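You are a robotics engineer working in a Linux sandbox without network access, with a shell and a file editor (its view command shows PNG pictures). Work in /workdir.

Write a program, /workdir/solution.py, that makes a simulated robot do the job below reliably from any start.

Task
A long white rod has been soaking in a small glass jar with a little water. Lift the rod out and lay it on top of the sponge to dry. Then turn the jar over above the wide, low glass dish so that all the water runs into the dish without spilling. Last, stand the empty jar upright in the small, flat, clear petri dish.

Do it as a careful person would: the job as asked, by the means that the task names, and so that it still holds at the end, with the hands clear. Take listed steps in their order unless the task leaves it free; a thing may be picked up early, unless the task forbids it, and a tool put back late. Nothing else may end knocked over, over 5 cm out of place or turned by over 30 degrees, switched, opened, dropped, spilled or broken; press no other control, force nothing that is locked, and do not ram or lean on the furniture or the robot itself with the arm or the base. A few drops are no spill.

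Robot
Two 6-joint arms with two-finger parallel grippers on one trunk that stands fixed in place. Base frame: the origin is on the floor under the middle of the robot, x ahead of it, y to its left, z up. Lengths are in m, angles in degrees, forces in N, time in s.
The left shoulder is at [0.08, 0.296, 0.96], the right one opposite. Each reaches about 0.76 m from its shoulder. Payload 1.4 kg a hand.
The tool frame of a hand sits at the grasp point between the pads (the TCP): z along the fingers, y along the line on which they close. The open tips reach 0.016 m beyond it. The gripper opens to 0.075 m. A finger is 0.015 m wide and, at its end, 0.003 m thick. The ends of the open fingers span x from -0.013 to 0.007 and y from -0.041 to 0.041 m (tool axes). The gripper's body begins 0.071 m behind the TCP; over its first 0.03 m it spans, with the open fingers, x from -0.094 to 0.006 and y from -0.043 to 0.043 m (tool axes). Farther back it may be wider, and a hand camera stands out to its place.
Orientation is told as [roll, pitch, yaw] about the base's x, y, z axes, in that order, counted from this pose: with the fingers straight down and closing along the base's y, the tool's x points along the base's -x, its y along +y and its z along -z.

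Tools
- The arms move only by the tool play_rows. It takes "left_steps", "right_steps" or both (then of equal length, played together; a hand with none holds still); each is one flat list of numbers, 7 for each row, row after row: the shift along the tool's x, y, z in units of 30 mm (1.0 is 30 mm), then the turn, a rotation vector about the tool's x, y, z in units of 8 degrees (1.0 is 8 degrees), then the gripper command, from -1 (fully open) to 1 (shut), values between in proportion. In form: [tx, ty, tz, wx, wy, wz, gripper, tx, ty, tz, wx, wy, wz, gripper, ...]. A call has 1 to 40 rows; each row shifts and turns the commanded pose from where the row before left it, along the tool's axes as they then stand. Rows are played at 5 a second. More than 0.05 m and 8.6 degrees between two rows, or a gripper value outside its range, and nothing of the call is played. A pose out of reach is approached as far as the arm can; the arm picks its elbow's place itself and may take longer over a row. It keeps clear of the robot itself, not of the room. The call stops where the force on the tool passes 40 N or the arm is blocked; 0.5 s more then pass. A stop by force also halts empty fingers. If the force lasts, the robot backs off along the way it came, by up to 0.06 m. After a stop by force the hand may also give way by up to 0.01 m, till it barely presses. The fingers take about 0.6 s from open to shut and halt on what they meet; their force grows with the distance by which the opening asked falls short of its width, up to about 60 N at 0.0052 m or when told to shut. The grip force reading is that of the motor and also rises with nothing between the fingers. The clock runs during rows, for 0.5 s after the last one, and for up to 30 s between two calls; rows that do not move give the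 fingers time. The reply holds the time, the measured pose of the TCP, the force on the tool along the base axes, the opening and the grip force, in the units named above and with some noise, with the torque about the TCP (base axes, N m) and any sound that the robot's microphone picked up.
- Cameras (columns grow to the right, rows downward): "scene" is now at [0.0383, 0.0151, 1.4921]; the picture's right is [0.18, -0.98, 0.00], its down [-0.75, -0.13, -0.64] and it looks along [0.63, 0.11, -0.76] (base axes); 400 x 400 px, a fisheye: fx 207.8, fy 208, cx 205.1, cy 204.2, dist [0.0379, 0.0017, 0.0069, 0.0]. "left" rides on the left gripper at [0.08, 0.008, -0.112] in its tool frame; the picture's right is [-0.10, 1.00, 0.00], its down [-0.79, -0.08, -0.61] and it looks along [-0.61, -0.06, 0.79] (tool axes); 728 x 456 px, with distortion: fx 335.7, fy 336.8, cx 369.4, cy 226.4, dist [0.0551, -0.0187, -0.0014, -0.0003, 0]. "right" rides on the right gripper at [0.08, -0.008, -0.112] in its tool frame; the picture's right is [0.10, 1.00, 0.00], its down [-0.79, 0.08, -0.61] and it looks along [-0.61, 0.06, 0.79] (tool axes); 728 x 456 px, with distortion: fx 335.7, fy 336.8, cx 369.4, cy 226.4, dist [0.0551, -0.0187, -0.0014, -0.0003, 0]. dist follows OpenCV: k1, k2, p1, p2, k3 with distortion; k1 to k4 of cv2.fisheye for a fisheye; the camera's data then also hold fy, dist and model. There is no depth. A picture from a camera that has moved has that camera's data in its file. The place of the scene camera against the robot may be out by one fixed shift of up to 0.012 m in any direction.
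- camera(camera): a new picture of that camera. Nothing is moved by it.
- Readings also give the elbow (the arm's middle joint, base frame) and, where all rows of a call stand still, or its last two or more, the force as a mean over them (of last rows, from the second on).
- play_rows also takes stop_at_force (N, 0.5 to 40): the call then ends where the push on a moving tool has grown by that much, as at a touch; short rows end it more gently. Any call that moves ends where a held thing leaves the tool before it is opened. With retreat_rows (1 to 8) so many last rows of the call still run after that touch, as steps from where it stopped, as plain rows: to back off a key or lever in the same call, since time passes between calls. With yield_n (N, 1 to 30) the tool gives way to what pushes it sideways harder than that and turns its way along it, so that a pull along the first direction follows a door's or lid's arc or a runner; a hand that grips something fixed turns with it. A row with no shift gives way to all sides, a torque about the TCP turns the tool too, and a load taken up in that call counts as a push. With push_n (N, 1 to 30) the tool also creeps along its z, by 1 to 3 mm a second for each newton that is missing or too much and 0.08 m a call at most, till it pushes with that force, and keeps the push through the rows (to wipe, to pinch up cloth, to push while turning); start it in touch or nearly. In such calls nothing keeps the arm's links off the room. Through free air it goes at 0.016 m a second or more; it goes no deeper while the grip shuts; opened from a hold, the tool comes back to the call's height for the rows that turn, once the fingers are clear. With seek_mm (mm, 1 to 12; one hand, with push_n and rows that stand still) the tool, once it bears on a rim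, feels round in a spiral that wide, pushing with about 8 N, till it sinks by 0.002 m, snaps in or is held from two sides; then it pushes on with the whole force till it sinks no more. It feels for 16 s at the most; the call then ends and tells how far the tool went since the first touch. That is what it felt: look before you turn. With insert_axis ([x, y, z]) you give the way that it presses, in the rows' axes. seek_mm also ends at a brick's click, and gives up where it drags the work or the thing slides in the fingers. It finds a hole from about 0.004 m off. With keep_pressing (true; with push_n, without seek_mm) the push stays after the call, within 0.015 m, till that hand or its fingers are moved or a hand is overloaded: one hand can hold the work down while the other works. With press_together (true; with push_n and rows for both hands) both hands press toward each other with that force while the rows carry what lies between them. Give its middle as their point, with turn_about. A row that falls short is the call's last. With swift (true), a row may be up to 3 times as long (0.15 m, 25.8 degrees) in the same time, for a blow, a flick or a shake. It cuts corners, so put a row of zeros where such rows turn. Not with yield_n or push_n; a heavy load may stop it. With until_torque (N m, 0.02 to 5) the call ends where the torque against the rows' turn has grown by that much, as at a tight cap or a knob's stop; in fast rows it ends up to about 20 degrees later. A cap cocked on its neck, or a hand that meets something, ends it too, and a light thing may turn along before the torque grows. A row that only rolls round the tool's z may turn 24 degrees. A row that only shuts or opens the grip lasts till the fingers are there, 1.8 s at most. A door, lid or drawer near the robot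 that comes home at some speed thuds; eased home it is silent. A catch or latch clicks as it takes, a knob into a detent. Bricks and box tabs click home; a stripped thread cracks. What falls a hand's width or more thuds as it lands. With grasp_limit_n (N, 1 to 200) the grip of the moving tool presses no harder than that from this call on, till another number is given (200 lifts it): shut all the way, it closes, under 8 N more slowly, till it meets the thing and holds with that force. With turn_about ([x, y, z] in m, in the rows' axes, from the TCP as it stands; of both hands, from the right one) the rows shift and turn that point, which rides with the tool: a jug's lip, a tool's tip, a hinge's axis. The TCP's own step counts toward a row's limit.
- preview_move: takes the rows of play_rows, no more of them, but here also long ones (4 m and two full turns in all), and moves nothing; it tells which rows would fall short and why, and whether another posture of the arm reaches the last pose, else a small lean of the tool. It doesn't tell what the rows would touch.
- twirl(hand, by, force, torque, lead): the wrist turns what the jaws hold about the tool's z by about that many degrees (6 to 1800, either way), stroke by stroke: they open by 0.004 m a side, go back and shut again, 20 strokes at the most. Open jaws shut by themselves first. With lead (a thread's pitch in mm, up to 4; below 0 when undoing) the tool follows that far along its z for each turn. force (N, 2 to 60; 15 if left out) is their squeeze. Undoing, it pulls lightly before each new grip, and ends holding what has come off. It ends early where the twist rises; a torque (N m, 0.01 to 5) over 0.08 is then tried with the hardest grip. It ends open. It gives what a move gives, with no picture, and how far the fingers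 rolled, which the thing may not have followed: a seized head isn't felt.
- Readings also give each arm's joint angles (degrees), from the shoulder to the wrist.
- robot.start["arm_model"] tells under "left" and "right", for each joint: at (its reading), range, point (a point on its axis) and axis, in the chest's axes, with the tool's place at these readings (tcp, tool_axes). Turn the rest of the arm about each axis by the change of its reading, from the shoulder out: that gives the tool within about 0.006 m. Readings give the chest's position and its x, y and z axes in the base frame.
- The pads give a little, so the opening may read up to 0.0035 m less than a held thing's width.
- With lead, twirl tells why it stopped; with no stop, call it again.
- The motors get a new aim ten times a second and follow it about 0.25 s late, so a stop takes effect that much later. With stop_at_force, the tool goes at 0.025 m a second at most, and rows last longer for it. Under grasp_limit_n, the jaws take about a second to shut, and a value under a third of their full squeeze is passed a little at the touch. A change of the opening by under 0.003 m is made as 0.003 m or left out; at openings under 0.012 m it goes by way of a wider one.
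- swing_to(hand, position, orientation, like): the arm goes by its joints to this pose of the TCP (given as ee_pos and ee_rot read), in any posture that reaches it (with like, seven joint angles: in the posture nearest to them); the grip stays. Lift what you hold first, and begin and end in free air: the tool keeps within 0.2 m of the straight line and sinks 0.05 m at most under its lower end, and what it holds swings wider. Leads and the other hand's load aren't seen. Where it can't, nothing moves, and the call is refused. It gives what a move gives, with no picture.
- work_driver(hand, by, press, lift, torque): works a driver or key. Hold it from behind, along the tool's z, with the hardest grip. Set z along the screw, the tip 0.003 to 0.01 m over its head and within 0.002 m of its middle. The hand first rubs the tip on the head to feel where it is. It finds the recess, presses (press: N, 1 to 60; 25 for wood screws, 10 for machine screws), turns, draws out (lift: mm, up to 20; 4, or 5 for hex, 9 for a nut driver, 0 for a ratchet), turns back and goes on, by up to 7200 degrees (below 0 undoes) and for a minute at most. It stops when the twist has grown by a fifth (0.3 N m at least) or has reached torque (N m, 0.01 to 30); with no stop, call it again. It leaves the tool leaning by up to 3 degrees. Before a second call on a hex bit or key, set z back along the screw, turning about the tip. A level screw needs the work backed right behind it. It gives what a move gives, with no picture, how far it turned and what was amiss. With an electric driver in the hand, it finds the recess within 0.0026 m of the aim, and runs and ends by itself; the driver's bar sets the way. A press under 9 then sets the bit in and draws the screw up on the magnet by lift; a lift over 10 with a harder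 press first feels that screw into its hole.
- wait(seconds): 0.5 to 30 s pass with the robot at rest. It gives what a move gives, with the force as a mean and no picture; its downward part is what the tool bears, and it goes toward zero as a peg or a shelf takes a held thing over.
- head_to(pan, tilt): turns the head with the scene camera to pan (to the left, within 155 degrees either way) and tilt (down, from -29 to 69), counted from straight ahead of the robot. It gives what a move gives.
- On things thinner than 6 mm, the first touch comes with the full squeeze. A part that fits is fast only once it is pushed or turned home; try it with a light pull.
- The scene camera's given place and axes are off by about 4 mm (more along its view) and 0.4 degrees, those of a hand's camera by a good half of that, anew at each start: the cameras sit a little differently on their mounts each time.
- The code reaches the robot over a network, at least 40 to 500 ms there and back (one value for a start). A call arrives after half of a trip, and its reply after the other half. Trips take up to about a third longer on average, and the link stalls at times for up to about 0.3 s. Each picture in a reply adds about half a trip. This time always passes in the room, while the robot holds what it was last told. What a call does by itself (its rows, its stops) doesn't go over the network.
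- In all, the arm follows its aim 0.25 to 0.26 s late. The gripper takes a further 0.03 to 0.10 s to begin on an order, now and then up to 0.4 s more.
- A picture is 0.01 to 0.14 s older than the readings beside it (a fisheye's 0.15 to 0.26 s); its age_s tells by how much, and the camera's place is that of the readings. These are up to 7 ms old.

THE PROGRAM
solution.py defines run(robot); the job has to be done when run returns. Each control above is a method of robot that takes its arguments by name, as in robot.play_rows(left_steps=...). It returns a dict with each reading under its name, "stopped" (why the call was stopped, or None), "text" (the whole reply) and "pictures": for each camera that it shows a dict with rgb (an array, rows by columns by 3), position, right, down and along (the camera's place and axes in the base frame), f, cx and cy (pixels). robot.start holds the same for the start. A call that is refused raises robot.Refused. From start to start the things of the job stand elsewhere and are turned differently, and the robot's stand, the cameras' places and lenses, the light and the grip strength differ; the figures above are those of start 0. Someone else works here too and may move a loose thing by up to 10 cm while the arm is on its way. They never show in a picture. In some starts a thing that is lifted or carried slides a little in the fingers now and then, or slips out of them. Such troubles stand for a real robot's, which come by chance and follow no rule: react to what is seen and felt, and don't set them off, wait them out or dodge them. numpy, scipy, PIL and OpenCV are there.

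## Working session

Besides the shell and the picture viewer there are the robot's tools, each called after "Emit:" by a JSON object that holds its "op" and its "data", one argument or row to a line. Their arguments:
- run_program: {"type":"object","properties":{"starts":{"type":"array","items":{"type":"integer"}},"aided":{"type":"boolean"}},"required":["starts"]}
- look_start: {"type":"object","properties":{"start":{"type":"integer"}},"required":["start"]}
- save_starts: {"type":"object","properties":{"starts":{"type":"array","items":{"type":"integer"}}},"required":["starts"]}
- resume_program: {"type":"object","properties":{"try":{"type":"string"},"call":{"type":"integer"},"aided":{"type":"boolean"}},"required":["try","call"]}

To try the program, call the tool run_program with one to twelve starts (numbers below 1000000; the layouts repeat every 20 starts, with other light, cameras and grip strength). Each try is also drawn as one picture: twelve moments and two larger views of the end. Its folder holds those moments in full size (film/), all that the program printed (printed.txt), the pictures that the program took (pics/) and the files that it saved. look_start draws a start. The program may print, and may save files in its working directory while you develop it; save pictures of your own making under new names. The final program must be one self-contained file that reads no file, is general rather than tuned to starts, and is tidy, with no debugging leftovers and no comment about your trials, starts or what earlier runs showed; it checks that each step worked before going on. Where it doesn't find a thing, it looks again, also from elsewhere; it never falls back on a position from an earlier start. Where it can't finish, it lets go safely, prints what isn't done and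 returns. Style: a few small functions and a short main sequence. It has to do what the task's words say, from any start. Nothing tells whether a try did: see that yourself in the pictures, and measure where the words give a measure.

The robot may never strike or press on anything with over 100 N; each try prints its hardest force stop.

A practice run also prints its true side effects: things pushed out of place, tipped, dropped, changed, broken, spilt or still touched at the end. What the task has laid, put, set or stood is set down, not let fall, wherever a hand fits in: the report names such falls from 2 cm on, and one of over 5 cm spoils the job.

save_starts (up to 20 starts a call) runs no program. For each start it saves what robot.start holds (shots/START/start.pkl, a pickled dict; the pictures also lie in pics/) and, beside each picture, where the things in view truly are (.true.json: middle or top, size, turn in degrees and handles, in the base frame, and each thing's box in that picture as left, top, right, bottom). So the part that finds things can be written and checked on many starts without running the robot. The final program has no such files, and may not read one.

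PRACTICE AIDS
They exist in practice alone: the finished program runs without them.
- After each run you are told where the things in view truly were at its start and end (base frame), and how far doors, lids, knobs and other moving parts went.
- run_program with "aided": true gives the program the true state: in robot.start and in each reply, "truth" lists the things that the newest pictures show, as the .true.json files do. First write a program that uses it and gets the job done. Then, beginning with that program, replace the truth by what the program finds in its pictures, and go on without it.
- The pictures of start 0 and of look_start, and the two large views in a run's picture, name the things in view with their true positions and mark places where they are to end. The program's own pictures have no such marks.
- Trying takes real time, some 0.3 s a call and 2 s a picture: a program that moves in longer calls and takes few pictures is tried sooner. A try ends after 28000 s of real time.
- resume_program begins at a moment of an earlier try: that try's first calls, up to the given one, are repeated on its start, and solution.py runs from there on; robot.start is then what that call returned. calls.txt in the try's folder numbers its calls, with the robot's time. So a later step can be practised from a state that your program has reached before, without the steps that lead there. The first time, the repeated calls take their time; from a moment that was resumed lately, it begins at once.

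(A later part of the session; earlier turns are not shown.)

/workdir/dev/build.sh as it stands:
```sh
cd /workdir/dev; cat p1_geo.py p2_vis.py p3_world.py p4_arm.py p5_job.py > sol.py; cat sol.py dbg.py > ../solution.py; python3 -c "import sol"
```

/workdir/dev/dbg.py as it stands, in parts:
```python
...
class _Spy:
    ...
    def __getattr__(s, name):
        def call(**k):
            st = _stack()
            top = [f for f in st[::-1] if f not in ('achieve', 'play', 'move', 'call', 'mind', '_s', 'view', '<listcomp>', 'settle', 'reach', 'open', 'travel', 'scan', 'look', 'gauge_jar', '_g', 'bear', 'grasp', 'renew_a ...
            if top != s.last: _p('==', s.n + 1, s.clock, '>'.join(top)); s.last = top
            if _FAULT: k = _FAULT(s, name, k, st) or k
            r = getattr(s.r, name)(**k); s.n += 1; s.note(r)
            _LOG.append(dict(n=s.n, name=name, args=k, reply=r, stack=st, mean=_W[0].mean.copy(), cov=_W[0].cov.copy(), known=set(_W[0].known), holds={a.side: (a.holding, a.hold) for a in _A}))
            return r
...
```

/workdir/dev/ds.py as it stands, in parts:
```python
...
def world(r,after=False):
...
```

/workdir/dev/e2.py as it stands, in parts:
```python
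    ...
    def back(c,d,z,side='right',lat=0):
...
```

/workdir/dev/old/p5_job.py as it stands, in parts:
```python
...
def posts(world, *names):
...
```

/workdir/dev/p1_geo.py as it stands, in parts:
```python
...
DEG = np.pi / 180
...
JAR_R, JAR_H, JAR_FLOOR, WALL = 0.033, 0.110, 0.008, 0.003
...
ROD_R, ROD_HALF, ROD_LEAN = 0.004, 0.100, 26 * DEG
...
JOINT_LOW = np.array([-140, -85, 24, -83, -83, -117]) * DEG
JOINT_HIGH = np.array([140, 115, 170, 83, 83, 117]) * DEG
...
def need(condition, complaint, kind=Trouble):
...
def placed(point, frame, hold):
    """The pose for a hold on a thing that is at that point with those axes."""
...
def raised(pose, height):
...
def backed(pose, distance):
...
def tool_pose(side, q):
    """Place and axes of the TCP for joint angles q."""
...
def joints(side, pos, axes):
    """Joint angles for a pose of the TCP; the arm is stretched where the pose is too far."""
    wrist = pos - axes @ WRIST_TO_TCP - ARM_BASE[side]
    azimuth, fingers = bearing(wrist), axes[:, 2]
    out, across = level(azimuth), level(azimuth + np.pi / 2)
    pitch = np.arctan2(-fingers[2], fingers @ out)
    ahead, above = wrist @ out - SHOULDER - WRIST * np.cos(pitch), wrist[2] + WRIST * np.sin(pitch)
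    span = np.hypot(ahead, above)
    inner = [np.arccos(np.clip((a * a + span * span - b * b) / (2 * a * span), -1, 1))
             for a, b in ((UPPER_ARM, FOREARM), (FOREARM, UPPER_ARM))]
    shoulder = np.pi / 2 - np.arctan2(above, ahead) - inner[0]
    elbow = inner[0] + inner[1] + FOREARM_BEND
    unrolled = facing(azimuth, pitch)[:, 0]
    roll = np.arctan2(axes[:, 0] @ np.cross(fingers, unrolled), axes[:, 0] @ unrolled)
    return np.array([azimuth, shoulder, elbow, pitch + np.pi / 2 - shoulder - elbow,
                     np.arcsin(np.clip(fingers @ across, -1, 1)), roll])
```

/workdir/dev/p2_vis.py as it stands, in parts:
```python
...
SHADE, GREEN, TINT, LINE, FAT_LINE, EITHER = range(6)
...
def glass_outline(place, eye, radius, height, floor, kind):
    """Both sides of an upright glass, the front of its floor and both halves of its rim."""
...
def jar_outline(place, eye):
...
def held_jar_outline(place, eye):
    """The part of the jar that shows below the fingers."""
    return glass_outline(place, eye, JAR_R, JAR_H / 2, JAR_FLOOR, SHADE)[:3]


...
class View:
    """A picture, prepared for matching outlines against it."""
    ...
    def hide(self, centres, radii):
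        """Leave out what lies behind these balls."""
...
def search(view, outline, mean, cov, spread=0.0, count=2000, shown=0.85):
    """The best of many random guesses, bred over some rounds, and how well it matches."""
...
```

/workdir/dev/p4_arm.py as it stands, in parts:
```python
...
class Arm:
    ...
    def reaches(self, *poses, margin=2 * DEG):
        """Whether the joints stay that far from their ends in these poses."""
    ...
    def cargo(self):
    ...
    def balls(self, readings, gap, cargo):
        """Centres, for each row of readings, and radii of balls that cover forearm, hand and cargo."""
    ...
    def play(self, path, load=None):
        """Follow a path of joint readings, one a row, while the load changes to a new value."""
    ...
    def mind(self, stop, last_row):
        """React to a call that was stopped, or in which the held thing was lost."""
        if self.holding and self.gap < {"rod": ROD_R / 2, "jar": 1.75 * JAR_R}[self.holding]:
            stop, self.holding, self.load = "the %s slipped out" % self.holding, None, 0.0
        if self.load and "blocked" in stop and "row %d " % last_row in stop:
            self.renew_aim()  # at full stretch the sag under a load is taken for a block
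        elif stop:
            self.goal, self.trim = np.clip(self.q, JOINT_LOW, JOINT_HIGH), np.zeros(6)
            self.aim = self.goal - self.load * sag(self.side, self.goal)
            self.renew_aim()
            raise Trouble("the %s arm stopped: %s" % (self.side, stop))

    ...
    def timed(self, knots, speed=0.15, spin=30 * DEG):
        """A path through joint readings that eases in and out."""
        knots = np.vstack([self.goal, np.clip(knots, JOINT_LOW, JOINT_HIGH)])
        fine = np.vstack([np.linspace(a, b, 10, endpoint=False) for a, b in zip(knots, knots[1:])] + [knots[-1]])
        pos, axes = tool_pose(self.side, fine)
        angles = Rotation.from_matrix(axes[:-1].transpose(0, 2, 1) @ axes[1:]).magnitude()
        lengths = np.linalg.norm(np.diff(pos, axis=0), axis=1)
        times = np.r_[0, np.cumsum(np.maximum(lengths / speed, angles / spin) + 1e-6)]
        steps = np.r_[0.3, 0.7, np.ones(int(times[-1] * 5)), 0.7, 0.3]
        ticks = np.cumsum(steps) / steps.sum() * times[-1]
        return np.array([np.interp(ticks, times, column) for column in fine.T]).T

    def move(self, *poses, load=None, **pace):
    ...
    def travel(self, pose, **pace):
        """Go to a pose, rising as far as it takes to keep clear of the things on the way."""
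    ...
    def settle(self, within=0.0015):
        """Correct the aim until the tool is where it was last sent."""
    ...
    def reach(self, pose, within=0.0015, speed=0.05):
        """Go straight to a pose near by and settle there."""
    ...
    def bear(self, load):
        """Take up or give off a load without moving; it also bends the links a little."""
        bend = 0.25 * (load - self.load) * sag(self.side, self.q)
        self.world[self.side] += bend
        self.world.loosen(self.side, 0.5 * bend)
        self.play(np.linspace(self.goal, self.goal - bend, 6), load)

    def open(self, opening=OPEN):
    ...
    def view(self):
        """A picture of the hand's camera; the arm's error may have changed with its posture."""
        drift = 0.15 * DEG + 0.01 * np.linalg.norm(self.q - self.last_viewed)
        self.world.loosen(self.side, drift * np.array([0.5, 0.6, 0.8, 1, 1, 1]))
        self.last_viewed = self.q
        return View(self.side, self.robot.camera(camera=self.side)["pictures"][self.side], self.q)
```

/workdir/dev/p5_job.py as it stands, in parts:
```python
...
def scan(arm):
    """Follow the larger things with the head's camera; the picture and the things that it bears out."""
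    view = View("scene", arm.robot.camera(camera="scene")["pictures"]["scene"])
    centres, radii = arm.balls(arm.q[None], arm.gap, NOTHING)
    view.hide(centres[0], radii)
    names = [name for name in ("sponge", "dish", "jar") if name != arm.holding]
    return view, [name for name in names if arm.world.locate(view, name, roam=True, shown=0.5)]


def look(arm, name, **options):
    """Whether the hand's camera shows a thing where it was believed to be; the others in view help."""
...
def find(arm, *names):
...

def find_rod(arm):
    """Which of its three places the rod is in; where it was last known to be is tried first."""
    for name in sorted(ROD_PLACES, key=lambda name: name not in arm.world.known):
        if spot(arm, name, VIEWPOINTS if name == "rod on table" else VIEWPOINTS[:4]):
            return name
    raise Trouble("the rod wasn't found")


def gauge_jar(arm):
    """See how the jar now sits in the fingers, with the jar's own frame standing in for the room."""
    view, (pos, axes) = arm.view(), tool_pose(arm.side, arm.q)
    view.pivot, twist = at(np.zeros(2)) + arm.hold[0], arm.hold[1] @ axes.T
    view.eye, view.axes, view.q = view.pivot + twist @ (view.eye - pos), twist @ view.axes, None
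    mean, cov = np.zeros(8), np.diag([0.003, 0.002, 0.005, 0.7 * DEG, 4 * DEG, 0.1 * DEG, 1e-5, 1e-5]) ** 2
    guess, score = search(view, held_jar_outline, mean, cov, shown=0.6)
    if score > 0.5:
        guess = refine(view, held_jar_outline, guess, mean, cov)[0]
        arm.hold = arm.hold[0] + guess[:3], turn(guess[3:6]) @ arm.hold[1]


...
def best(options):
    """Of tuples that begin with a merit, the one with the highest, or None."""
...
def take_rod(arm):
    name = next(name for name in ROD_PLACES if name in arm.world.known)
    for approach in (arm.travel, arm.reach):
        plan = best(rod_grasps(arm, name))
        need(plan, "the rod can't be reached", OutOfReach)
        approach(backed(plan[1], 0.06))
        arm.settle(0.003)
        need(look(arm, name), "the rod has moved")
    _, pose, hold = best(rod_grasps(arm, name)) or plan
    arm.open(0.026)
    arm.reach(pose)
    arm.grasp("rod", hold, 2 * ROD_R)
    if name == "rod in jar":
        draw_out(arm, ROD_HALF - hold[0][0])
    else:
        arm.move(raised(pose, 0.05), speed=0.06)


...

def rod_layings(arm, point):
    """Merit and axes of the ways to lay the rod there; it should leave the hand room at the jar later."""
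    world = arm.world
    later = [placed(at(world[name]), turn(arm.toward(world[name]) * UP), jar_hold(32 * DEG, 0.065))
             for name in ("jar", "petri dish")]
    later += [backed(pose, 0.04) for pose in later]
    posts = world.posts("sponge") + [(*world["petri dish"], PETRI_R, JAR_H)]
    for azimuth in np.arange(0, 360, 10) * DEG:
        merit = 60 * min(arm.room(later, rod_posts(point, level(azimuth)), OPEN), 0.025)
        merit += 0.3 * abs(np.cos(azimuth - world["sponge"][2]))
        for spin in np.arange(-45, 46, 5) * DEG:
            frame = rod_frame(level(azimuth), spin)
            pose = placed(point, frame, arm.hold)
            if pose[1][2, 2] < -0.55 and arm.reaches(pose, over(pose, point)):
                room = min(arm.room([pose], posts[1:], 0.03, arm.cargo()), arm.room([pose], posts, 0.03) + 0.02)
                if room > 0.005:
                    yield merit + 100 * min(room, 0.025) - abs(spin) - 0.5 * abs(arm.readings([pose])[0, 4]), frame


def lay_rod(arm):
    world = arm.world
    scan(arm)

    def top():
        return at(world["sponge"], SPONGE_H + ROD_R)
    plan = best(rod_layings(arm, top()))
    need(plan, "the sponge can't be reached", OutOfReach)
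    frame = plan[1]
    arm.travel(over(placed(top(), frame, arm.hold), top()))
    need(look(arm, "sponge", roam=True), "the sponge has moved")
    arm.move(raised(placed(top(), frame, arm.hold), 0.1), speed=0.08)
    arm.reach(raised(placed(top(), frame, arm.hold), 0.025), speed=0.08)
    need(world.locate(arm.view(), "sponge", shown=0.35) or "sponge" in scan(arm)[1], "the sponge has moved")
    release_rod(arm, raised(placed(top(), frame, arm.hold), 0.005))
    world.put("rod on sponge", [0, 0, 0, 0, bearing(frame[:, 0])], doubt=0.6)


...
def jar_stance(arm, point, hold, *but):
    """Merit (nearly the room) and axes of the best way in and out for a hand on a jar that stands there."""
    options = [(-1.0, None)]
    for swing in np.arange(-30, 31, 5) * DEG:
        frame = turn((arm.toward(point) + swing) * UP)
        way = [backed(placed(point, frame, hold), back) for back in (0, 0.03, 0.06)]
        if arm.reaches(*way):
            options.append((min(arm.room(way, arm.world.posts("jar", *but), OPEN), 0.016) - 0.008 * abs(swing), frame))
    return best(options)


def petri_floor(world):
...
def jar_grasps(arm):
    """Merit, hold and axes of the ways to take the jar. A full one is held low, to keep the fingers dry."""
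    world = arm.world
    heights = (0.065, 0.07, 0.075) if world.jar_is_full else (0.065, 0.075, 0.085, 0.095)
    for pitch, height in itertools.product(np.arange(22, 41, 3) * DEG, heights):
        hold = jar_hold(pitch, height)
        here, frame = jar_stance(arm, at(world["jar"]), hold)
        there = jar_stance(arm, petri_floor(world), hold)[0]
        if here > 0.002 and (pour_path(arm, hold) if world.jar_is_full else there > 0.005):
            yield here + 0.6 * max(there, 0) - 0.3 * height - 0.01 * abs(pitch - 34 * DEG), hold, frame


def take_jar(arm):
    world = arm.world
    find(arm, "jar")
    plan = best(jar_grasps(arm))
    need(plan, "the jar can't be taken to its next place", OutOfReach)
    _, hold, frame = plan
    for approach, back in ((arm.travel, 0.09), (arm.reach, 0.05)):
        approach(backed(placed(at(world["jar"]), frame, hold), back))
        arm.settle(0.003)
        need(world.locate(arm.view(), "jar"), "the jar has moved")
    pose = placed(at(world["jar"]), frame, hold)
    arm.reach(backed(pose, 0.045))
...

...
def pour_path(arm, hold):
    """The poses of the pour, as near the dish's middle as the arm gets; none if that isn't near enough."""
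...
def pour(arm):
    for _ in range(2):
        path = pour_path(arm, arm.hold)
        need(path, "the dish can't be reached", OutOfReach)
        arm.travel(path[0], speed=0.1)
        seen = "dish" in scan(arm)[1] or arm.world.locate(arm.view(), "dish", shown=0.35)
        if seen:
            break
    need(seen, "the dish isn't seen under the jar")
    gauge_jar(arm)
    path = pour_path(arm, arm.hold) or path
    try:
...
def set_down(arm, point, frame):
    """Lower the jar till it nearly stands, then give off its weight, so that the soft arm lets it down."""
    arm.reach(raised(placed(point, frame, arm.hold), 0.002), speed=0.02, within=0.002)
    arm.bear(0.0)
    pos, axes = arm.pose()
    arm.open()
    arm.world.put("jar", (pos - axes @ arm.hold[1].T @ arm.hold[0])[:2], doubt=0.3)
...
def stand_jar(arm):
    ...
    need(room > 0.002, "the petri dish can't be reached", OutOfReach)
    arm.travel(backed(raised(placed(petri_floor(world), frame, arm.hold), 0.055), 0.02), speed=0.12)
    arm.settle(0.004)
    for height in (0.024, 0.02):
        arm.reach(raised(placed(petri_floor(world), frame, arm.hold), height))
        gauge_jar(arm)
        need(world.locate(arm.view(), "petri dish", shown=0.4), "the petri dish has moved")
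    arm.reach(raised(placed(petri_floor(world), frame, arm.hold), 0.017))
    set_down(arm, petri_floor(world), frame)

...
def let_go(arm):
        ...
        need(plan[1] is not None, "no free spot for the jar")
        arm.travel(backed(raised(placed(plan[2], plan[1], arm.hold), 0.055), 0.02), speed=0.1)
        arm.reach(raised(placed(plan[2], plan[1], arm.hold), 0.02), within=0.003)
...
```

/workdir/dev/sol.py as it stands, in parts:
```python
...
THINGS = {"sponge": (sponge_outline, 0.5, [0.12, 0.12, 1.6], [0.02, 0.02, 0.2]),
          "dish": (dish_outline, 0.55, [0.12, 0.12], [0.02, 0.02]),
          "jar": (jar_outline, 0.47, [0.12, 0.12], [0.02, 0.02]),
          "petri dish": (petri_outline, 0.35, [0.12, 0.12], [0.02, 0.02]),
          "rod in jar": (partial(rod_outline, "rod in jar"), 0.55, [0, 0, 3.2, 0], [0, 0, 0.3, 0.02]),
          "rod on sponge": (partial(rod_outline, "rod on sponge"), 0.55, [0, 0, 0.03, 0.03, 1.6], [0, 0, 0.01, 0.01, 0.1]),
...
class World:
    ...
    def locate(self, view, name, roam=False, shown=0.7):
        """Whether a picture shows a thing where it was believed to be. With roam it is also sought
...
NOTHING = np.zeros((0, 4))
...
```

```bash
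cd /workdir/dev; python3 - <<'E'
import re
def sub(f,a,b):
    s=open(f).read(); assert s.count(a)==1,(f,a,s.count(a)); open(f,'w').write(s.replace(a,b))
sub('p1_geo.py','''                     np.arcsin(np.clip(fingers @ across, -1, 1)), roll])
''','''                     np.arcsin(np.clip(fingers @ across, -1, 1)), roll])


def within_limits(q):
    """Joint angles that the arm can take; it falls short of too far a pose without sinking."""
    lack = np.maximum(JOINT_LOW[2] - q[..., 2:3], 0)
    return np.clip(q + lack * [0, -0.5, 1, -0.5, 0, 0], JOINT_LOW, JOINT_HIGH)
''')
sub('p2_vis.py','''    """The part of the jar that shows below the fingers."""
    return glass_outline(place, eye, JAR_R, JAR_H / 2, JAR_FLOOR, SHADE)[:3]
''','''    """The part of the jar that shows below the fingers; from so near, its wall and floor have two edges each."""
    return (glass_outline(place, eye, JAR_R, 0.6 * JAR_H, 0.0, SHADE)[:3]
            + glass_outline(place, eye, JAR_R - WALL, 0.6 * JAR_H, 0.0, SHADE)[:2] + jar_outline(place, eye)[2:3])
''')
sub('p4_arm.py',"np.vstack([self.goal, np.clip(knots, JOINT_LOW, JOINT_HIGH)])","np.vstack([self.goal, within_limits(np.array(knots))])")
sub('p4_arm.py',"self.goal, self.trim = np.clip(self.q, JOINT_LOW, JOINT_HIGH), np.zeros(6)","self.goal, self.trim = within_limits(self.q), np.zeros(6)")
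sub('p4_arm.py','''        return View(self.side, self.robot.camera(camera=self.side)["pictures"][self.side], self.q)
''','''        view = View(self.side, self.robot.camera(camera=self.side)["pictures"][self.side], self.q)
        if self.holding == "rod":
            (pos, axes), balls = tool_pose(self.side, self.q), self.cargo()
            view.hide(pos + np.linspace(balls[0, :3], balls[-1, :3], 60) @ axes.T, 1.8 * ROD_R)
        return view
''')
sub('p5_job.py','''"""Follow the larger things with the head's camera; the picture and the things that it bears out."""''','''"""Follow the larger things with the head's camera; those that it shows in their places."""''')
sub('p5_job.py',"    return view, [name for name in names if","    return [name for name in names if")
sub('p5_job.py','''def find_rod(arm):''','''def confirm(arm, name, shown=0.7):
    """Make sure that a thing hasn't moved; if it doesn't show from here, look from elsewhere and come back."""
    before, here = arm.world[name], tool_pose(arm.side, arm.goal + arm.world[arm.side])
    if not look(arm, name, shown=shown):
        find(arm, name)
        need((abs(arm.world[name] - before) < np.maximum(THINGS[name][3], 0.02) / 2).all(), "the %s has moved" % name)
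        arm.travel(here, speed=0.1)


def find_rod(arm):''')
sub('p5_job.py','''    mean, cov = np.zeros(8), np.diag([0.003, 0.002, 0.005, 0.7 * DEG, 4 * DEG, 0.1 * DEG, 1e-5, 1e-5]) ** 2
    guess, score = search(view, held_jar_outline, mean, cov, shown=0.6)
    if score > 0.5:''','''    mean, cov = np.zeros(8), np.diag([0.002, 0.002, 0.003, 0.7 * DEG, 3 * DEG, 0.1 * DEG, 1e-5, 1e-5]) ** 2
    guess, score = search(view, held_jar_outline, mean, cov, shown=1.0)
    if score > 0.4:''')
sub('p5_job.py','''        need(look(arm, name), "the rod has moved")
''','''        confirm(arm, name)
''')
sub('p5_job.py','''def rod_layings(arm, point):''','''def rod_layings(arm, point, *bed):''')
sub('p5_job.py','''posts = world.posts("sponge") + [''','''posts = world.posts(*bed) + [''')
sub('p5_job.py','''    plan = best(rod_layings(arm, top()))''','''    plan = best(rod_layings(arm, top(), "sponge"))''')
sub('p5_job.py','''    need(look(arm, "sponge", roam=True), "the sponge has moved")
''','''    confirm(arm, "sponge", shown=0.5)
''')
sub('p5_job.py','''    need(world.locate(arm.view(), "sponge", shown=0.35) or "sponge" in scan(arm)[1], "the sponge has moved")
''','''    confirm(arm, "sponge", shown=0.3)
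''')
sub('p5_job.py','''        if arm.reaches(*way):
            options''','''        if arm.reaches(*way, raised(way[0], 0.02), margin=DEG):
            options''')
sub('p5_job.py','''(0.065, 0.075, 0.085, 0.095)
    for pitch, height in itertools.product(np.arange(22, 41, 3) * DEG, heights):''','''(0.065, 0.075, 0.085, 0.093, 0.099)
    for pitch, height in itertools.product(np.arange(19, 41, 3) * DEG, heights):''')
sub('p5_job.py','''        need(world.locate(arm.view(), "jar"), "the jar has moved")
''','''        confirm(arm, "jar")
''')
sub('p5_job.py','''    for _ in range(2):
        path = pour_path(arm, arm.hold)
        need(path, "the dish can't be reached", OutOfReach)
        arm.travel(path[0], speed=0.1)
        seen = "dish" in scan(arm)[1] or arm.world.locate(arm.view(), "dish", shown=0.35)
        if seen:
            break
    need(seen, "the dish isn't seen under the jar")
    gauge_jar(arm)
''','''    path = pour_path(arm, arm.hold)
    need(path, "the dish can't be reached", OutOfReach)
    arm.travel(backed(raised(path[0], 0.03), 0.05), speed=0.1)
    confirm(arm, "dish", shown=0.35)
    gauge_jar(arm)
''')
sub('p5_job.py','''    """Lower the jar till it nearly stands, then give off its weight, so that the soft arm lets it down."""
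    arm.reach(raised(placed(point, frame, arm.hold), 0.002), speed=0.02, within=0.002)
    arm.bear(0.0)
    pos, axes = arm.pose()
''','''    """Lower the jar and give off its weight: the soft arm then sinks, unless the jar stands."""
    pose, weight = placed(point, frame, arm.hold), arm.load
    for attempt in range(3):
        arm.bear(weight)
        arm.move(pose, speed=0.015)
        height = arm.pose()[0][2]
        arm.bear(0.0)
        sunk = height - arm.pose()[0][2]
        if sunk < 0.009:
            break
        pose = raised(pose, -sunk)
    need(sunk < 0.009, "the jar didn't come to stand")
    pos, axes = arm.pose()
''')
sub('p5_job.py','''    arm.travel(backed(raised(placed(petri_floor(world), frame, arm.hold), 0.055), 0.02), speed=0.12)
    arm.settle(0.004)
    for height in (0.024, 0.02):
        arm.reach(raised(placed(petri_floor(world), frame, arm.hold), height))
        gauge_jar(arm)
        need(world.locate(arm.view(), "petri dish", shown=0.4), "the petri dish has moved")
    arm.reach(raised(placed(petri_floor(world), frame, arm.hold), 0.017))
''','''    for approach, back in ((arm.travel, 0.05), (arm.reach, 0.0)):
        approach(backed(raised(placed(petri_floor(world), frame, arm.hold), 0.025), back))
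        arm.settle(0.003)
        confirm(arm, "petri dish", shown=0.4)
    gauge_jar(arm)
    arm.reach(raised(placed(petri_floor(world), frame, arm.hold), 0.018))
''')
sub('p5_job.py',"arm.travel(backed(raised(placed(plan[2], plan[1], arm.hold), 0.055), 0.02), speed=0.1)","arm.travel(backed(raised(placed(plan[2], plan[1], arm.hold), 0.025), 0.05), speed=0.1)")
sub('p4_arm.py','''        self.play(np.linspace(self.goal, self.goal - bend, 6), load)''','''        if load != self.load:
            self.play(np.linspace(self.goal, self.goal - bend, 6), load)''')
sub('dbg.py',"'grasp', 'renew_aim')","'grasp', 'renew_aim', 'confirm')")
E
sh build.sh; cat tp.py; python3 tp.py
```

```text
import time,sys
from sol import *
from lay import layout
np.set_printoptions(precision=3,suppress=True,linewidth=170)
class R: start={s+k:v for s,y in (('right',-.3),('left',.3)) for k,v in (('_ee_rot',[0,0,0]),('_ee_pos',[.3,y,.9]),('_finger_gap',.07))}
def setup(s):
    T=layout(s);w=World()
    for k,n in {'jar':'rod jar','dish':'crystallising dish','petri dish':'petri dish'}.items(): w.put(k,T[n]['centre'][:2])
    w.put('sponge',[*T['sponge']['centre'][:2],np.radians(T['sponge'].get('yaw') or 0)]);w.put('rod in jar',[0,0,-45*DEG,ROD_LEAN])
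    return w,Arm(R,w,'right'),Arm(R,w,'left')
def desc(a,point,hold,frame):
    pose=placed(point,frame,hold);return 'p%.0f h%.3f sw%.0f'%(-np.degrees(np.arcsin(hold[1][2,2])),hold[0][2]-.004*hold[1][2,2],np.degrees(bearing(frame[:,0])-a.toward(point)))
if __name__=='__main__':
  for s in map(int,sys.argv[1:]) if sys.argv[1:] else range(20):
    t=time.time();w,a,l=setup(s)
    g=best(rod_grasps(a,'rod in jar'));row='%d rod %s'%(s,np.degrees(a.readings([g[1]])[0]).round().astype(int))
    a.holding,a.hold='rod',g[2];w.known.discard('rod in jar');top=at(w['sponge'],.036)
    m,fr=best(rod_layings(a,top));row+=' lay m%.1f az%.0f %s'%(m,np.degrees(bearing(fr[:,0])),np.degrees(a.readings([placed(top,fr,a.hold)])[0]).round().astype(int))
    a.holding=None;w.put('rod on sponge',[0,0,0,0,bearing(fr[:,0])])
    for arm,full in ((a,True),(l,True),(a,False)):
        w.jar_is_full=full;p=best(jar_grasps(arm))
        if not p: row+=' | %s none'%arm.side;continue
        here=jar_stance(arm,at(w['jar']),p[1]);there=jar_stance(arm,petri_floor(w),p[1])
        row+=' | %s %s here %.0f there %.0f'%(arm.side,desc(arm,at(w['jar']),p[1],p[2]),here[0]*1e3,there[0]*1e3)
        if full: path=pour_path(arm,p[1]);row+=' n%d'%len(path)
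        if there[0]>.005:break
    print(row,'%.0fs'%(time.time()-t))Traceback (most recent call last):
  File "/workdir/dev/tp.py", line 18, in <module>
    m,fr=best(rod_layings(a,top));row+=' lay m%.1f az%.0f %s'%(m,np.degrees(bearing(fr[:,0])),np.degrees(a.readings([placed(top,fr,a.hold)])[0]).round().astype(int))
    ^^^^
TypeError: cannot unpack non-iterable NoneType object
```

```bash
cd /workdir/dev; sed -i "s/best(rod_layings(a,top))/best(rod_layings(a,top,'sponge'))/" tp.py; python3 tp.py
```

```text
0 rod [ 19  27  89 -15  -2  23] lay m2.4 az100 [ 9 28 86 50  0 89] | right p40 h0.065 sw0 here 16 there 16 n10 1s
1 rod [ 20  38  75 -14   3  23] lay m3.8 az-50 [ 47  47  55  57  -2 -83] | right p34 h0.065 sw-0 here 16 there 16 n10 2s
2 rod [ 20  38  75 -14   3  23] lay m1.8 az-50 [  27   36   74   49    4 -102] | right p40 h0.065 sw-0 here 16 there -1000 n10 | left p37 h0.075 sw5 here 8 there -1000 n9 | right p25 h0.099 sw-10 here 15 there 13 3s
3 rod [22 51 52 -4  1 24] lay m2.4 az-40 [  35   41   68   46    6 -104] | right none | left p34 h0.065 sw0 here 16 there -1000 n9 | right p25 h0.099 sw5 here 15 there 16 2s
4 rod [ 20  38  75 -14   3  23] lay m3.9 az-40 [ 46  37  73  49   1 -93] | right p34 h0.065 sw-0 here 16 there 16 n10 2s
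5 rod [ 20  38  75 -14   3  23] lay m1.9 az100 [12 35 75 54 -1 92] | right p40 h0.070 sw-0 here 16 there 16 n10 1s
6 rod [16 33 79 -8 -4 23] lay m3.9 az-40 [  39   30   83   51    3 -100] | right p37 h0.065 sw0 here 16 there 16 n10 1s
7 rod [ 20  38  75 -14   3  23] lay m2.0 az100 [ 7 37 71 56  1 87] | right p40 h0.065 sw-0 here 16 there 16 n10 1s
8 rod [17 44 62 -5  1 23] lay m2.9 az-50 [ 33  41  66  52   3 -97] | right p37 h0.065 sw0 here 14 there 16 n10 1s
9 rod [ 20  38  75 -14   3  23] lay m3.3 az-40 [ 45  33  80  47   2 -95] | right p40 h0.065 sw-0 here 16 there 16 n10 2s
10 rod [ 20  38  75 -14   3  23] lay m3.9 az-30 [ 50  36  75  49   3 -99] | right p34 h0.065 sw-0 here 16 there 16 n10 2s
11 rod [ 20  38  75 -14   3  23] lay m3.9 az-30 [  46   29   85   45    5 -103] | right p34 h0.065 sw-0 here 16 there 16 n10 2s
12 rod [ 20  38  75 -14   3  23] lay m2.0 az-40 [  38   28   87   44    4 -101] | right p40 h0.065 sw5 here 15 there 16 n10 1s
13 rod [ 19  27  89 -15  -2  23] lay m2.7 az-40 [ 41  24  92  48   2 -99] | right p40 h0.065 sw0 here 16 there 16 n10 1s
14 rod [ 20  38  75 -14   3  23] lay m3.9 az-40 [ 49  42  64  53   1 -91] | right p34 h0.065 sw-0 here 16 there 16 n10 2s
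15 rod [ 25  33  82 -16  -2  24] lay m3.9 az-40 [ 57  45  59  55  -2 -84] | right p34 h0.065 sw0 here 16 there 16 n10 2s
16 rod [16 33 79 -8 -4 23] lay m2.9 az-50 [ 35  32  80  52   1 -95] | right p40 h0.065 sw0 here 16 there 16 n10 1s
17 rod [ 25  45  65 -13   3  24] lay m2.6 az-50 [ 44  48  54  57  -1 -86] | right p31 h0.075 sw0 here 8 there 16 n10 1s
18 rod [ 20  38  75 -14   3  23] lay m3.8 az-50 [ 48  49  53  58  -3 -83] | right p34 h0.065 sw-0 here 16 there 16 n10 2s
19 rod [ 19  27  89 -15  -2  23] lay m3.6 az-40 [ 47  27  88  50   1 -93] | right p37 h0.065 sw0 here 16 there 16 n10 1s
```

Emit:
{"op": "run_program", "data": {
  "starts": [2,3,8,10,17,5],
  "aided": true
}}

```text
start 2: the program ran to its end; ended at 579 s after 221 calls; force stops 0; side effects: none; picture: runs/030_start2/film.png
truly, at the start (base frame, m): white stirring rod middle [0.651, -0.029, 0.98], turned -45.0 degrees; sponge middle [0.583, -0.146, 0.896]; rod jar middle [0.636, -0.014, 0.935], turned -45.0 degrees; crystallising dish middle [0.583, 0.156, 0.922], turned -42.0 degrees; petri dish middle [0.728, -0.108, 0.887], turned 132.0 degrees; lab wipes box middle [0.545, 0.468, 1.051], turned -56.0 degrees; masking tape roll middle [0.771, -0.255, 0.904], turned -45.0 degrees
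truly, at the end (base frame, m): white stirring rod middle [0.585, -0.153, 0.916], turned 30.0 degrees; sponge middle [0.583, -0.146, 0.896]; rod jar middle [0.718, -0.116, 0.939], turned -54.0 degrees; crystallising dish middle [0.577, 0.141, 0.922], turned -38.0 degrees; petri dish middle [0.724, -0.114, 0.887], turned 130.0 degrees; lab wipes box middle [0.545, 0.468, 1.051], turned -56.0 degrees
trouble at 78 the petri dish can't be reached
trouble at 97 the jar can't be taken to its next place
trouble at 110 the jar can't be taken to its next place
trouble at 134 the petri dish can't be reached
trouble at 159 the petri dish can't be reached

start 3: the program ran to its end; ended at 408 s after 158 calls; force stops 0; side effects: none; picture: runs/030_start3/film.png
truly, at the start (base frame, m): white stirring rod middle [0.686, 0.007, 0.98], turned -45.0 degrees; sponge middle [0.584, -0.048, 0.896]; rod jar middle [0.672, 0.021, 0.935], turned -45.0 degrees; crystallising dish middle [0.658, 0.223, 0.922], turned 50.0 degrees; petri dish middle [0.627, -0.176, 0.887], turned 38.0 degrees; lab wipes box middle [0.581, 0.504, 1.051], turned -56.0 degrees; masking tape roll middle [0.806, -0.22, 0.904], turned -45.0 degrees
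truly, at the end (base frame, m): white stirring rod middle [0.587, -0.051, 0.916], turned 39.0 degrees; sponge middle [0.584, -0.048, 0.896]; rod jar middle [0.627, -0.179, 0.939], turned -59.0 degrees; crystallising dish middle [0.658, 0.223, 0.922], turned 50.0 degrees; petri dish middle [0.628, -0.176, 0.887], turned 38.0 degrees; lab wipes box middle [0.581, 0.504, 1.051], turned -56.0 degrees
trouble at 53 the jar can't be taken to its next place
trouble at 85 the petri dish can't be reached
trouble at 102 the jar can't be taken to its next place

start 8: the program ran to its end; ended at 677 s after 329 calls; force stops 0; side effects: none; picture: runs/030_start8/film.png
truly, at the start (base frame, m): white stirring rod middle [0.686, -0.064, 0.98], turned -45.0 degrees; sponge middle [0.576, -0.098, 0.896]; rod jar middle [0.672, -0.049, 0.935], turned -45.0 degrees; crystallising dish middle [0.63, 0.125, 0.922], turned 48.0 degrees; petri dish middle [0.634, -0.247, 0.887], turned -110.0 degrees; lab wipes box middle [0.581, 0.433, 1.051], turned -56.0 degrees; masking tape roll middle [0.806, -0.29, 0.904], turned -45.0 degrees
truly, at the end (base frame, m): white stirring rod middle [0.57, -0.092, 0.916], turned -171.0 degrees; sponge middle [0.576, -0.097, 0.896]; rod jar middle [0.64, -0.249, 0.939], turned -65.0 degrees; crystallising dish middle [0.63, 0.125, 0.922], turned 47.0 degrees; petri dish middle [0.639, -0.25, 0.887], turned -111.0 degrees; lab wipes box middle [0.581, 0.433, 1.051], turned -56.0 degrees
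trouble at 126 the jar wasn't found
trouble at 150 the jar wasn't found
trouble at 174 the jar wasn't found
trouble at 198 the jar wasn't found

start 10: the program ran to its end; ended at 313 s after 139 calls; force stops 0; side effects: none; picture: runs/030_start10/film.png
truly, at the start (base frame, m): white stirring rod middle [0.651, -0.029, 0.98], turned -45.0 degrees; sponge middle [0.479, 0.039, 0.896]; rod jar middle [0.636, -0.014, 0.935], turned -45.0 degrees; crystallising dish middle [0.605, 0.185, 0.922], turned 124.0 degrees; petri dish middle [0.566, -0.086, 0.887], turned 60.0 degrees; lab wipes box middle [0.545, 0.468, 1.051], turned -56.0 degrees; masking tape roll middle [0.771, -0.255, 0.904], turned -45.0 degrees
truly, at the end (base frame, m): white stirring rod middle [0.481, 0.035, 0.916], turned 47.0 degrees; sponge middle [0.479, 0.039, 0.896]; rod jar middle [0.568, -0.087, 0.939], turned -49.0 degrees; crystallising dish middle [0.605, 0.185, 0.922], turned 124.0 degrees; petri dish middle [0.566, -0.086, 0.887], turned 60.0 degrees; lab wipes box middle [0.545, 0.468, 1.051], turned -56.0 degrees
trouble at 114 the jar wasn't found

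start 17: the program ran to its end; ended at 308 s after 128 calls; force stops 0; side effects: none; picture: runs/030_start17/film.png
truly, at the start (base frame, m): white stirring rod middle [0.651, 0.042, 0.98], turned -45.0 degrees; sponge middle [0.535, -0.008, 0.896]; rod jar middle [0.636, 0.057, 0.935], turned -45.0 degrees; crystallising dish middle [0.562, 0.251, 0.922], turned -45.0 degrees; petri dish middle [0.574, -0.164, 0.887], turned 51.0 degrees; lab wipes box middle [0.545, 0.539, 1.051], turned -56.0 degrees; masking tape roll middle [0.771, -0.184, 0.904], turned -45.0 degrees; yellow spray bottle middle [0.715, -0.571, 1.06], turned -10.0 degrees
truly, at the end (base frame, m): white stirring rod middle [0.533, -0.011, 0.916], turned 40.0 degrees; sponge middle [0.535, -0.008, 0.896]; rod jar middle [0.568, -0.167, 0.939], turned -62.0 degrees; crystallising dish middle [0.562, 0.251, 0.922], turned -45.0 degrees; petri dish middle [0.574, -0.164, 0.887], turned 51.0 degrees; lab wipes box middle [0.545, 0.539, 1.051], turned -56.0 degrees

start 5: the program ran to its end; ended at 265 s after 118 calls; force stops 0; side effects: none; picture: runs/030_start5/film.png
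truly, at the start (base frame, m): white stirring rod middle [0.651, -0.029, 0.98], turned -45.0 degrees; sponge middle [0.515, -0.084, 0.896]; rod jar middle [0.636, -0.014, 0.935], turned -45.0 degrees; crystallising dish middle [0.602, 0.195, 0.922], turned -37.0 degrees; petri dish middle [0.632, -0.16, 0.887], turned -132.0 degrees; lab wipes box middle [0.545, 0.468, 1.051], turned -56.0 degrees; masking tape roll middle [0.771, -0.255, 0.904], turned -45.0 degrees
truly, at the end (base frame, m): white stirring rod middle [0.516, -0.081, 0.916], turned -170.0 degrees; sponge middle [0.515, -0.084, 0.896]; rod jar middle [0.644, -0.157, 0.939], turned -58.0 degrees; crystallising dish middle [0.602, 0.195, 0.922], turned -37.0 degrees; petri dish middle [0.639, -0.158, 0.887], turned -132.0 degrees; lab wipes box middle [0.545, 0.468, 1.051], turned -56.0 degrees
truly, parts that move: grey spray bottle trigger turns from 0 (shut) to 20 (open) degrees: -0 at the start, -0 to -0 on the way, -0 at the end
```

```bash
cd /workdir; cat > dev/v.sh <<'E'
# usage: v.sh run from to [pattern of loc lines to keep]
awk -v a=$2 -v b=$3 '{n=0; for(i=1;i<=3;i++) if($i ~ /^[0-9]+$/){n=$i;break}; if(n>=a && n<=b) print}' /workdir/runs/$1/dbg.txt | awk -v p="${4:-NOTHING}" '!/^  loc/ || $0 ~ p' | sed 's/put_jar_in_petri_dish/PUT/; s/jar_is_in_petri_dish/IS_IN/; s/  */ /g' | cut -c1-140
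E
sh dev/v.sh 030_start2 76 221 "right petri|left jar" | grep -v "spot$" | head -150
```

```text
 ~ 76 rod jar [0.647, 0.14, 1.156] tilt 134
 ~ 78 rod jar [0.538, 0.095, 1.019] tilt 15
TROUBLE 78 the petri dish can't be reached
== 79 215.1 let_go
 ~ 79 rod jar [0.582, -0.031, 0.947] tilt 11
 ~ 79 ing dish [0.577, 0.141, 0.922] tilt 0
 ~ 80 rod jar [0.63, -0.012, 0.941] tilt 15
 ~ 82 rod jar [0.632, -0.012, 0.94] tilt 14
 settle 80 4 left [10.3 5.4 26. ] q [27. 52. 48. 19. -5. 2.]
== 85 231.1 let_go>set_down
 ~ 85 rod jar [0.636, -0.011, 0.939] tilt 9
 ~ 87 rod jar [0.651, -0.002, 0.937] tilt 5
 ~ 88 rod jar [0.652, -0.004, 0.935] tilt 0
 loc 91 right petri dish OK [0.69] [ 0.733 -0.112] [ 5. -4.]
 loc 94 right petri dish OK [0.57, 0.57] [ 0.733 -0.112] [ 5. -4.]
 loc 97 right petri dish OK [0.72] [ 0.733 -0.112] [ 5. -4.]
TROUBLE 97 the jar can't be taken to its next place
== 98 260.2 park
 loc 101 left jar OK [0.55, 0.55] [ 0.658 -0.005] [ 6. -1.]
 loc 104 left jar OK [0.68] [ 0.657 -0.005] [ 5. -1.]
 loc 107 left jar OK [0.59] [ 0.657 -0.005] [ 5. -1.]
 loc 110 left jar OK [0.6, 0.6] [ 0.657 -0.004] [ 5. -0.]
TROUBLE 110 the jar can't be taken to its next place
== 111 294.8 park
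 loc 114 right petri dish OK [0.72] [ 0.732 -0.11 ] [ 4. -2.]
 loc 117 right petri dish OK [0.59, 0.58] [ 0.731 -0.11 ] [ 3. -2.]
 loc 120 right petri dish OK [0.7] [ 0.731 -0.11 ] [ 3. -2.]
== 121 321.0 PUT>take_jar
 settle 121 3 left [-0.8 -0.9 -5. ] q [ 31. 29. 85. 2. -13. 4.]
 loc 125 right petri dish OK [0.53] [ 0.731 -0.11 ] [ 3. -2.]
 settle 126 0 left [-1. 0.1 2. ] q [ 30. 37. 74. 4. -13. 4.]
 settle 126 0 left [-1. 0.1 2. ] q [ 30. 37. 74. 4. -13. 4.]
 loc 127 right petri dish OK [0.42] [ 0.731 -0.11 ] [ 3. -2.]
 settle 128 1 left [-0.8 0. -0. ] q [ 30. 38. 72. 5. -12. 5.]
 settle 130 0 left [-0.9 0.6 -0.1] q [ 29. 50. 57. 8. -11. 4.]
 ~ 131 rod jar [0.652, -0.006, 0.935] tilt 0
 gauge 132 [0.63] None hold [ 2.1 2.1 91.3] pitch 25.8 roll -0.0 jar at [ 0.659 -0.006 0.935] tilt 0.7
 ~ 133 rod jar [0.655, -0.005, 0.938] tilt 1
 ~ 134 rod jar [0.653, -0.006, 0.957] tilt 0
TROUBLE 134 the petri dish can't be reached
== 135 356.7 let_go
 ~ 135 rod jar [0.608, -0.02, 0.985] tilt 0
 ~ 136 rod jar [0.651, -0.004, 0.96] tilt 0
 settle 136 0 left [-0.7 0.4 -0.4] q [28. 49. 53. 13. -6. 2.]
== 137 365.1 let_go>set_down
 ~ 137 rod jar [0.652, -0.004, 0.94] tilt 0
 ~ 138 rod jar [0.648, -0.006, 0.936] tilt 1
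 loc 143 right petri dish OK [0.69] [ 0.731 -0.11 ] [ 3. -2.]
 loc 146 right petri dish OK [0.66, 0.66] [ 0.731 -0.11 ] [ 3. -2.]
 loc 149 right petri dish OK [0.64] [ 0.731 -0.11 ] [ 3. -2.]
== 150 393.7 PUT>take_jar
 settle 150 0 left [ 1.2 -1.1 2.3] q [ 31. 27. 86. 2. -13. 4.]
 loc 151 right petri dish OK [0.48] [ 0.731 -0.11 ] [ 3. -2.]
 settle 152 0 left [ 0.1 0.2 -0.7] q [ 30. 36. 76. 3. -12. 4.]
 settle 152 0 left [ 0.1 0.2 -0.7] q [ 30. 36. 76. 3. -12. 4.]
 loc 153 right petri dish OK [0.42] [ 0.731 -0.11 ] [ 3. -2.]
 settle 154 0 left [-0.4 0.2 -0.7] q [ 30. 37. 75. 3. -12. 5.]
 settle 155 0 left [-0.3 0.8 1.9] q [ 29. 48. 60. 7. -12. 4.]
 gauge 157 [0.63] None hold [ 3.2 1.8 91.3] pitch 25.6 roll -0.0 jar at [ 0.653 -0.007 0.937] tilt 0.7
 ~ 159 rod jar [0.649, -0.007, 0.955] tilt 0
TROUBLE 159 the petri dish can't be reached
== 160 421.7 let_go
 ~ 160 rod jar [0.605, -0.021, 0.984] tilt 0
 ~ 161 rod jar [0.647, -0.004, 0.96] tilt 0
 settle 161 0 left [-0.7 1.5 1.4] q [ 29. 48. 54. 13. -11. 4.]
== 162 430.9 let_go>set_down
 ~ 162 rod jar [0.647, -0.005, 0.941] tilt 0
 ~ 163 rod jar [0.645, -0.006, 0.935] tilt 1
 loc 168 right petri dish OK [0.64] [ 0.731 -0.11 ] [ 3. -2.]
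 loc 171 right petri dish OK [0.63, 0.62] [ 0.731 -0.11 ] [ 3. -2.]
 loc 174 right petri dish OK [0.74] [ 0.73 -0.11] [ 2. -2.]
== 175 459.7 PUT>take_jar
 settle 175 0 left [ 1. -1. -3.6] q [29. 26. 89. -0. -7. 1.]
 loc 176 right petri dish OK [0.49] [ 0.73 -0.11] [ 2. -2.]
 settle 177 0 left [-0. -0.3 -0.9] q [28. 34. 79. 1. -6. 1.]
 settle 177 0 left [-0. -0.3 -0.9] q [28. 34. 79. 1. -6. 1.]
 loc 178 right petri dish OK [0.42] [ 0.73 -0.11] [ 2. -2.]
 settle 179 0 left [-0.7 0.2 -1.5] q [28. 36. 77. 2. -6. 1.]
 settle 180 0 left [-0. 0.1 0.8] q [28. 47. 62. 5. -6. 1.]
 ~ 181 rod jar [0.645, -0.01, 0.935] tilt 0
 gauge 182 [0.62] None hold [ 3.5 2.3 91.3] pitch 25.2 roll -0.2 jar at [ 0.651 -0.01 0.936] tilt 0.4
 ~ 183 rod jar [0.647, -0.009, 0.936] tilt 1
 ~ 184 rod jar [0.646, -0.01, 0.957] tilt 0
 ~ 185 rod jar [0.497, -0.175, 1.086] tilt 26
 loc 187 right petri dish OK [0.67, 0.66] [ 0.73 -0.11] [ 2. -2.]
== 188 493.1 PUT>stand_jar
 gauge 188 [0.56] None hold [ 3.3 2.2 91.3] pitch 25.4 roll -0.2 jar at [ 0.501 -0.175 1.087] tilt 25.8
 ~ 189 rod jar [0.683, -0.124, 0.979] tilt 1
 settle 189 0 left [ 0.2 -0.1 1. ] q [16. 45. 55. 15. -1. -2.]
 loc 190 right petri dish -- [-0.0] [ 0.73 -0.11] [ 2. -2.]
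 ~ 191 rod jar [0.501, -0.177, 1.071] tilt 23
 loc 193 right petri dish OK [0.7, 0.71] [ 0.73 -0.11] [ 2. -2.]
== 194 505.5 PUT>stand_jar
 ~ 194 rod jar [0.686, -0.126, 0.978] tilt 4
 ~ 195 rod jar [0.727, -0.114, 0.956] tilt 4
 settle 195 0 left [-0.5 -0.2 0.8] q [16. 65. 23. 27. -0. -2.]
 settle 195 0 left [-0.5 -0.2 0.8] q [16. 65. 23. 27. -0. -2.]
 loc 196 right petri dish -- [-0.0] [ 0.73 -0.11] [ 2. -2.]
 ~ 197 rod jar [0.501, -0.177, 1.077] tilt 23
 loc 199 right petri dish OK [0.74, 0.71] [ 0.73 -0.11] [ 2. -2.]
== 200 521.0 PUT>stand_jar
 ~ 200 rod jar [0.728, -0.115, 0.946] tilt 5
 gauge 201 [0.63] None hold [ 4.2 2.1 91.3] pitch 30.6 roll 0.2 jar at [ 0.731 -0.11 0.96 ] tilt 4.8
 ~ 202 rod jar [0.711, -0.119, 0.941] tilt 0
 ~ 202 tri dish [0.718, -0.116, 0.887] tilt 0
 ~ 203 rod jar [0.713, -0.118, 0.941] tilt 0
 ~ 203 tri dish [0.72, -0.115, 0.887] tilt 0
 ~ 204 rod jar [0.709, -0.119, 0.939] tilt 1
 ~ 204 tri dish [0.714, -0.117, 0.887] tilt 0
 settle 202 2 left [-0.4 0.3 1.1] q [16. 63. 25. 31. 0. -2.]
== 205 536.6 PUT>stand_jar>set_down
 ~ 205 rod jar [0.718, -0.116, 0.939] tilt 1
 ~ 205 tri dish [0.725, -0.114, 0.887] tilt 0
 loc 211 right petri dish -- [0.19] [ 0.73 -0.11] [5. 4.]
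 loc 214 right petri dish JUMP [-0.23, 0.42] [ 0.732 -0.115] [ 7. -1.]
 loc 217 right petri dish OK [0.55, 0.55] [ 0.73 -0.115] [ 5. -1.]
 loc 220 right petri dish OK [0.4] [ 0.729 -0.115] [ 4. -1.]
== 221 571.6 park
```

```bash
cd /workdir; sh dev/v.sh 030_start2 64 80 "right dish"; cd dev; python3 gv.py ../runs/030_start2; python3 hs.py ../runs/030_start2 | head -16
```

```text
 gauge 64 [0.78] None hold [ 2.9 1.7 61.5] pitch 37.0 roll 0.2 jar at [ 0.644 -0.017 0.934] tilt 0.3
 ~ 66 rod jar [0.631, -0.019, 0.936] tilt 2
== 67 168.4 empty_jar>pour
 ~ 67 rod jar [0.511, 0.068, 1.084] tilt 6
 loc 68 right dish -- [0.25] [0.589 0.155] [ 6. -1.]
== 69 173.6 empty_jar>pour>find>spot
 ~ 69 rod jar [0.404, -0.004, 1.079] tilt 15
 loc 71 right dish OK [0.67, 0.69] [0.589 0.155] [ 6. -1.]
== 72 177.6 empty_jar>pour
 ~ 72 rod jar [0.507, 0.072, 1.079] tilt 8
 gauge 73 [0.41] None hold [ 4.6 2.8 58.4] pitch 35.2 roll 0.2 jar at [0.518 0.073 1.12 ] tilt 5.2
 ~ 74 rod jar [0.644, 0.09, 1.033] tilt 45
 settle 74 0 left [-1.4 1.1 -4.8] q [ 38. 59. 26. 25. 3. -51.]
 ~ 75 rod jar [0.683, 0.113, 1.061] tilt 94
 ~ 76 rod jar [0.647, 0.14, 1.156] tilt 134
 ~ 78 rod jar [0.538, 0.095, 1.019] tilt 15
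TROUBLE 78 the petri dish can't be reached
== 79 215.1 let_go
 ~ 79 rod jar [0.582, -0.031, 0.947] tilt 11
 ~ 79 ing dish [0.577, 0.141, 0.922] tilt 0
 ~ 80 rod jar [0.63, -0.012, 0.941] tilt 15
 settle 80 4 left [10.3 5.4 26. ] q [27. 52. 48. 19. -5. 2.]
../runs/030_start2
65 t166 empty_ja [] jar in tool [ 5.1  1.6 -3.9] believed [ 7.  -1.7  1.6] tilt 0 gap 62.4 F 55.8
66 t168 empty_ja [] jar in tool [35.3  2.4  8. ] believed [ 7.  -1.7  1.6] tilt 2 gap 61.6 F 55.7
67 t174 empty_ja ['pour'] jar in tool [37.6  0.7  6.9] believed [ 7.  -1.7  1.6] tilt 6 gap 61.4 F 54.0
69 t178 empty_ja ['spot'] jar in tool [37.8  1.2  6.3] believed [ 7.  -1.7  1.6] tilt 15 gap 61.4 F 53.7
72 t184 empty_ja ['pour'] jar in tool [45.4  3.7 10.3] believed [ 7.  -1.7  1.6] tilt 8 gap 60.8 F 51.0
74 t191 empty_ja ['pour'] jar in tool [42.7  5.9 11.6] believed [ 5.5 -2.9 -1.8] tilt 45 gap 60.8 F 51.0
75 t199 empty_ja ['pour'] jar in tool [43.4  5.9  9.9] believed [ 5.5 -2.9 -1.8] tilt 94 gap 60.1 F 46.5
76 t204 empty_ja ['pour'] jar in tool [38.6  4.3  7. ] believed [ 5.5 -2.9 -1.8] tilt 134 gap 60.1 F 46.3
77 t207 empty_ja ['pour'] jar in tool [38.6  4.1  7.1] believed [ 5.5 -2.9 -1.8] tilt 134 gap 60.1 F 46.6
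78 t215 empty_ja ['pour'] jar in tool [49.5  1.2  6.7] believed [ 5.5 -2.9 -1.8] tilt 15 gap 59.0 F 52.4
79 t220 let_go [] jar in tool [49.3  4.   5.3] believed [ 5.5 -2.9 -1.8] tilt 11 gap 58.2 F 48.7
80 t224 let_go [] jar in tool [49.1  3.2  5.1] believed [ 5.5 -2.9 -1.8] tilt 15 gap 58.2 F 48.6
81 t225 let_go [] jar in tool [49.   2.9  4. ] believed [ 5.5 -2.9 -1.8] tilt 14 gap 58.2 F 48.8
82 t227 let_go [] jar in tool [49.5  3.2  3.5] believed [ 5.5 -2.9 -1.8] tilt 14 gap 58.2 F 48.3
83 t229 let_go [] jar in tool [49.9  2.5  2.1] believed [ 5.5 -2.9 -1.8] tilt 13 gap 58.2 F 48.7
```

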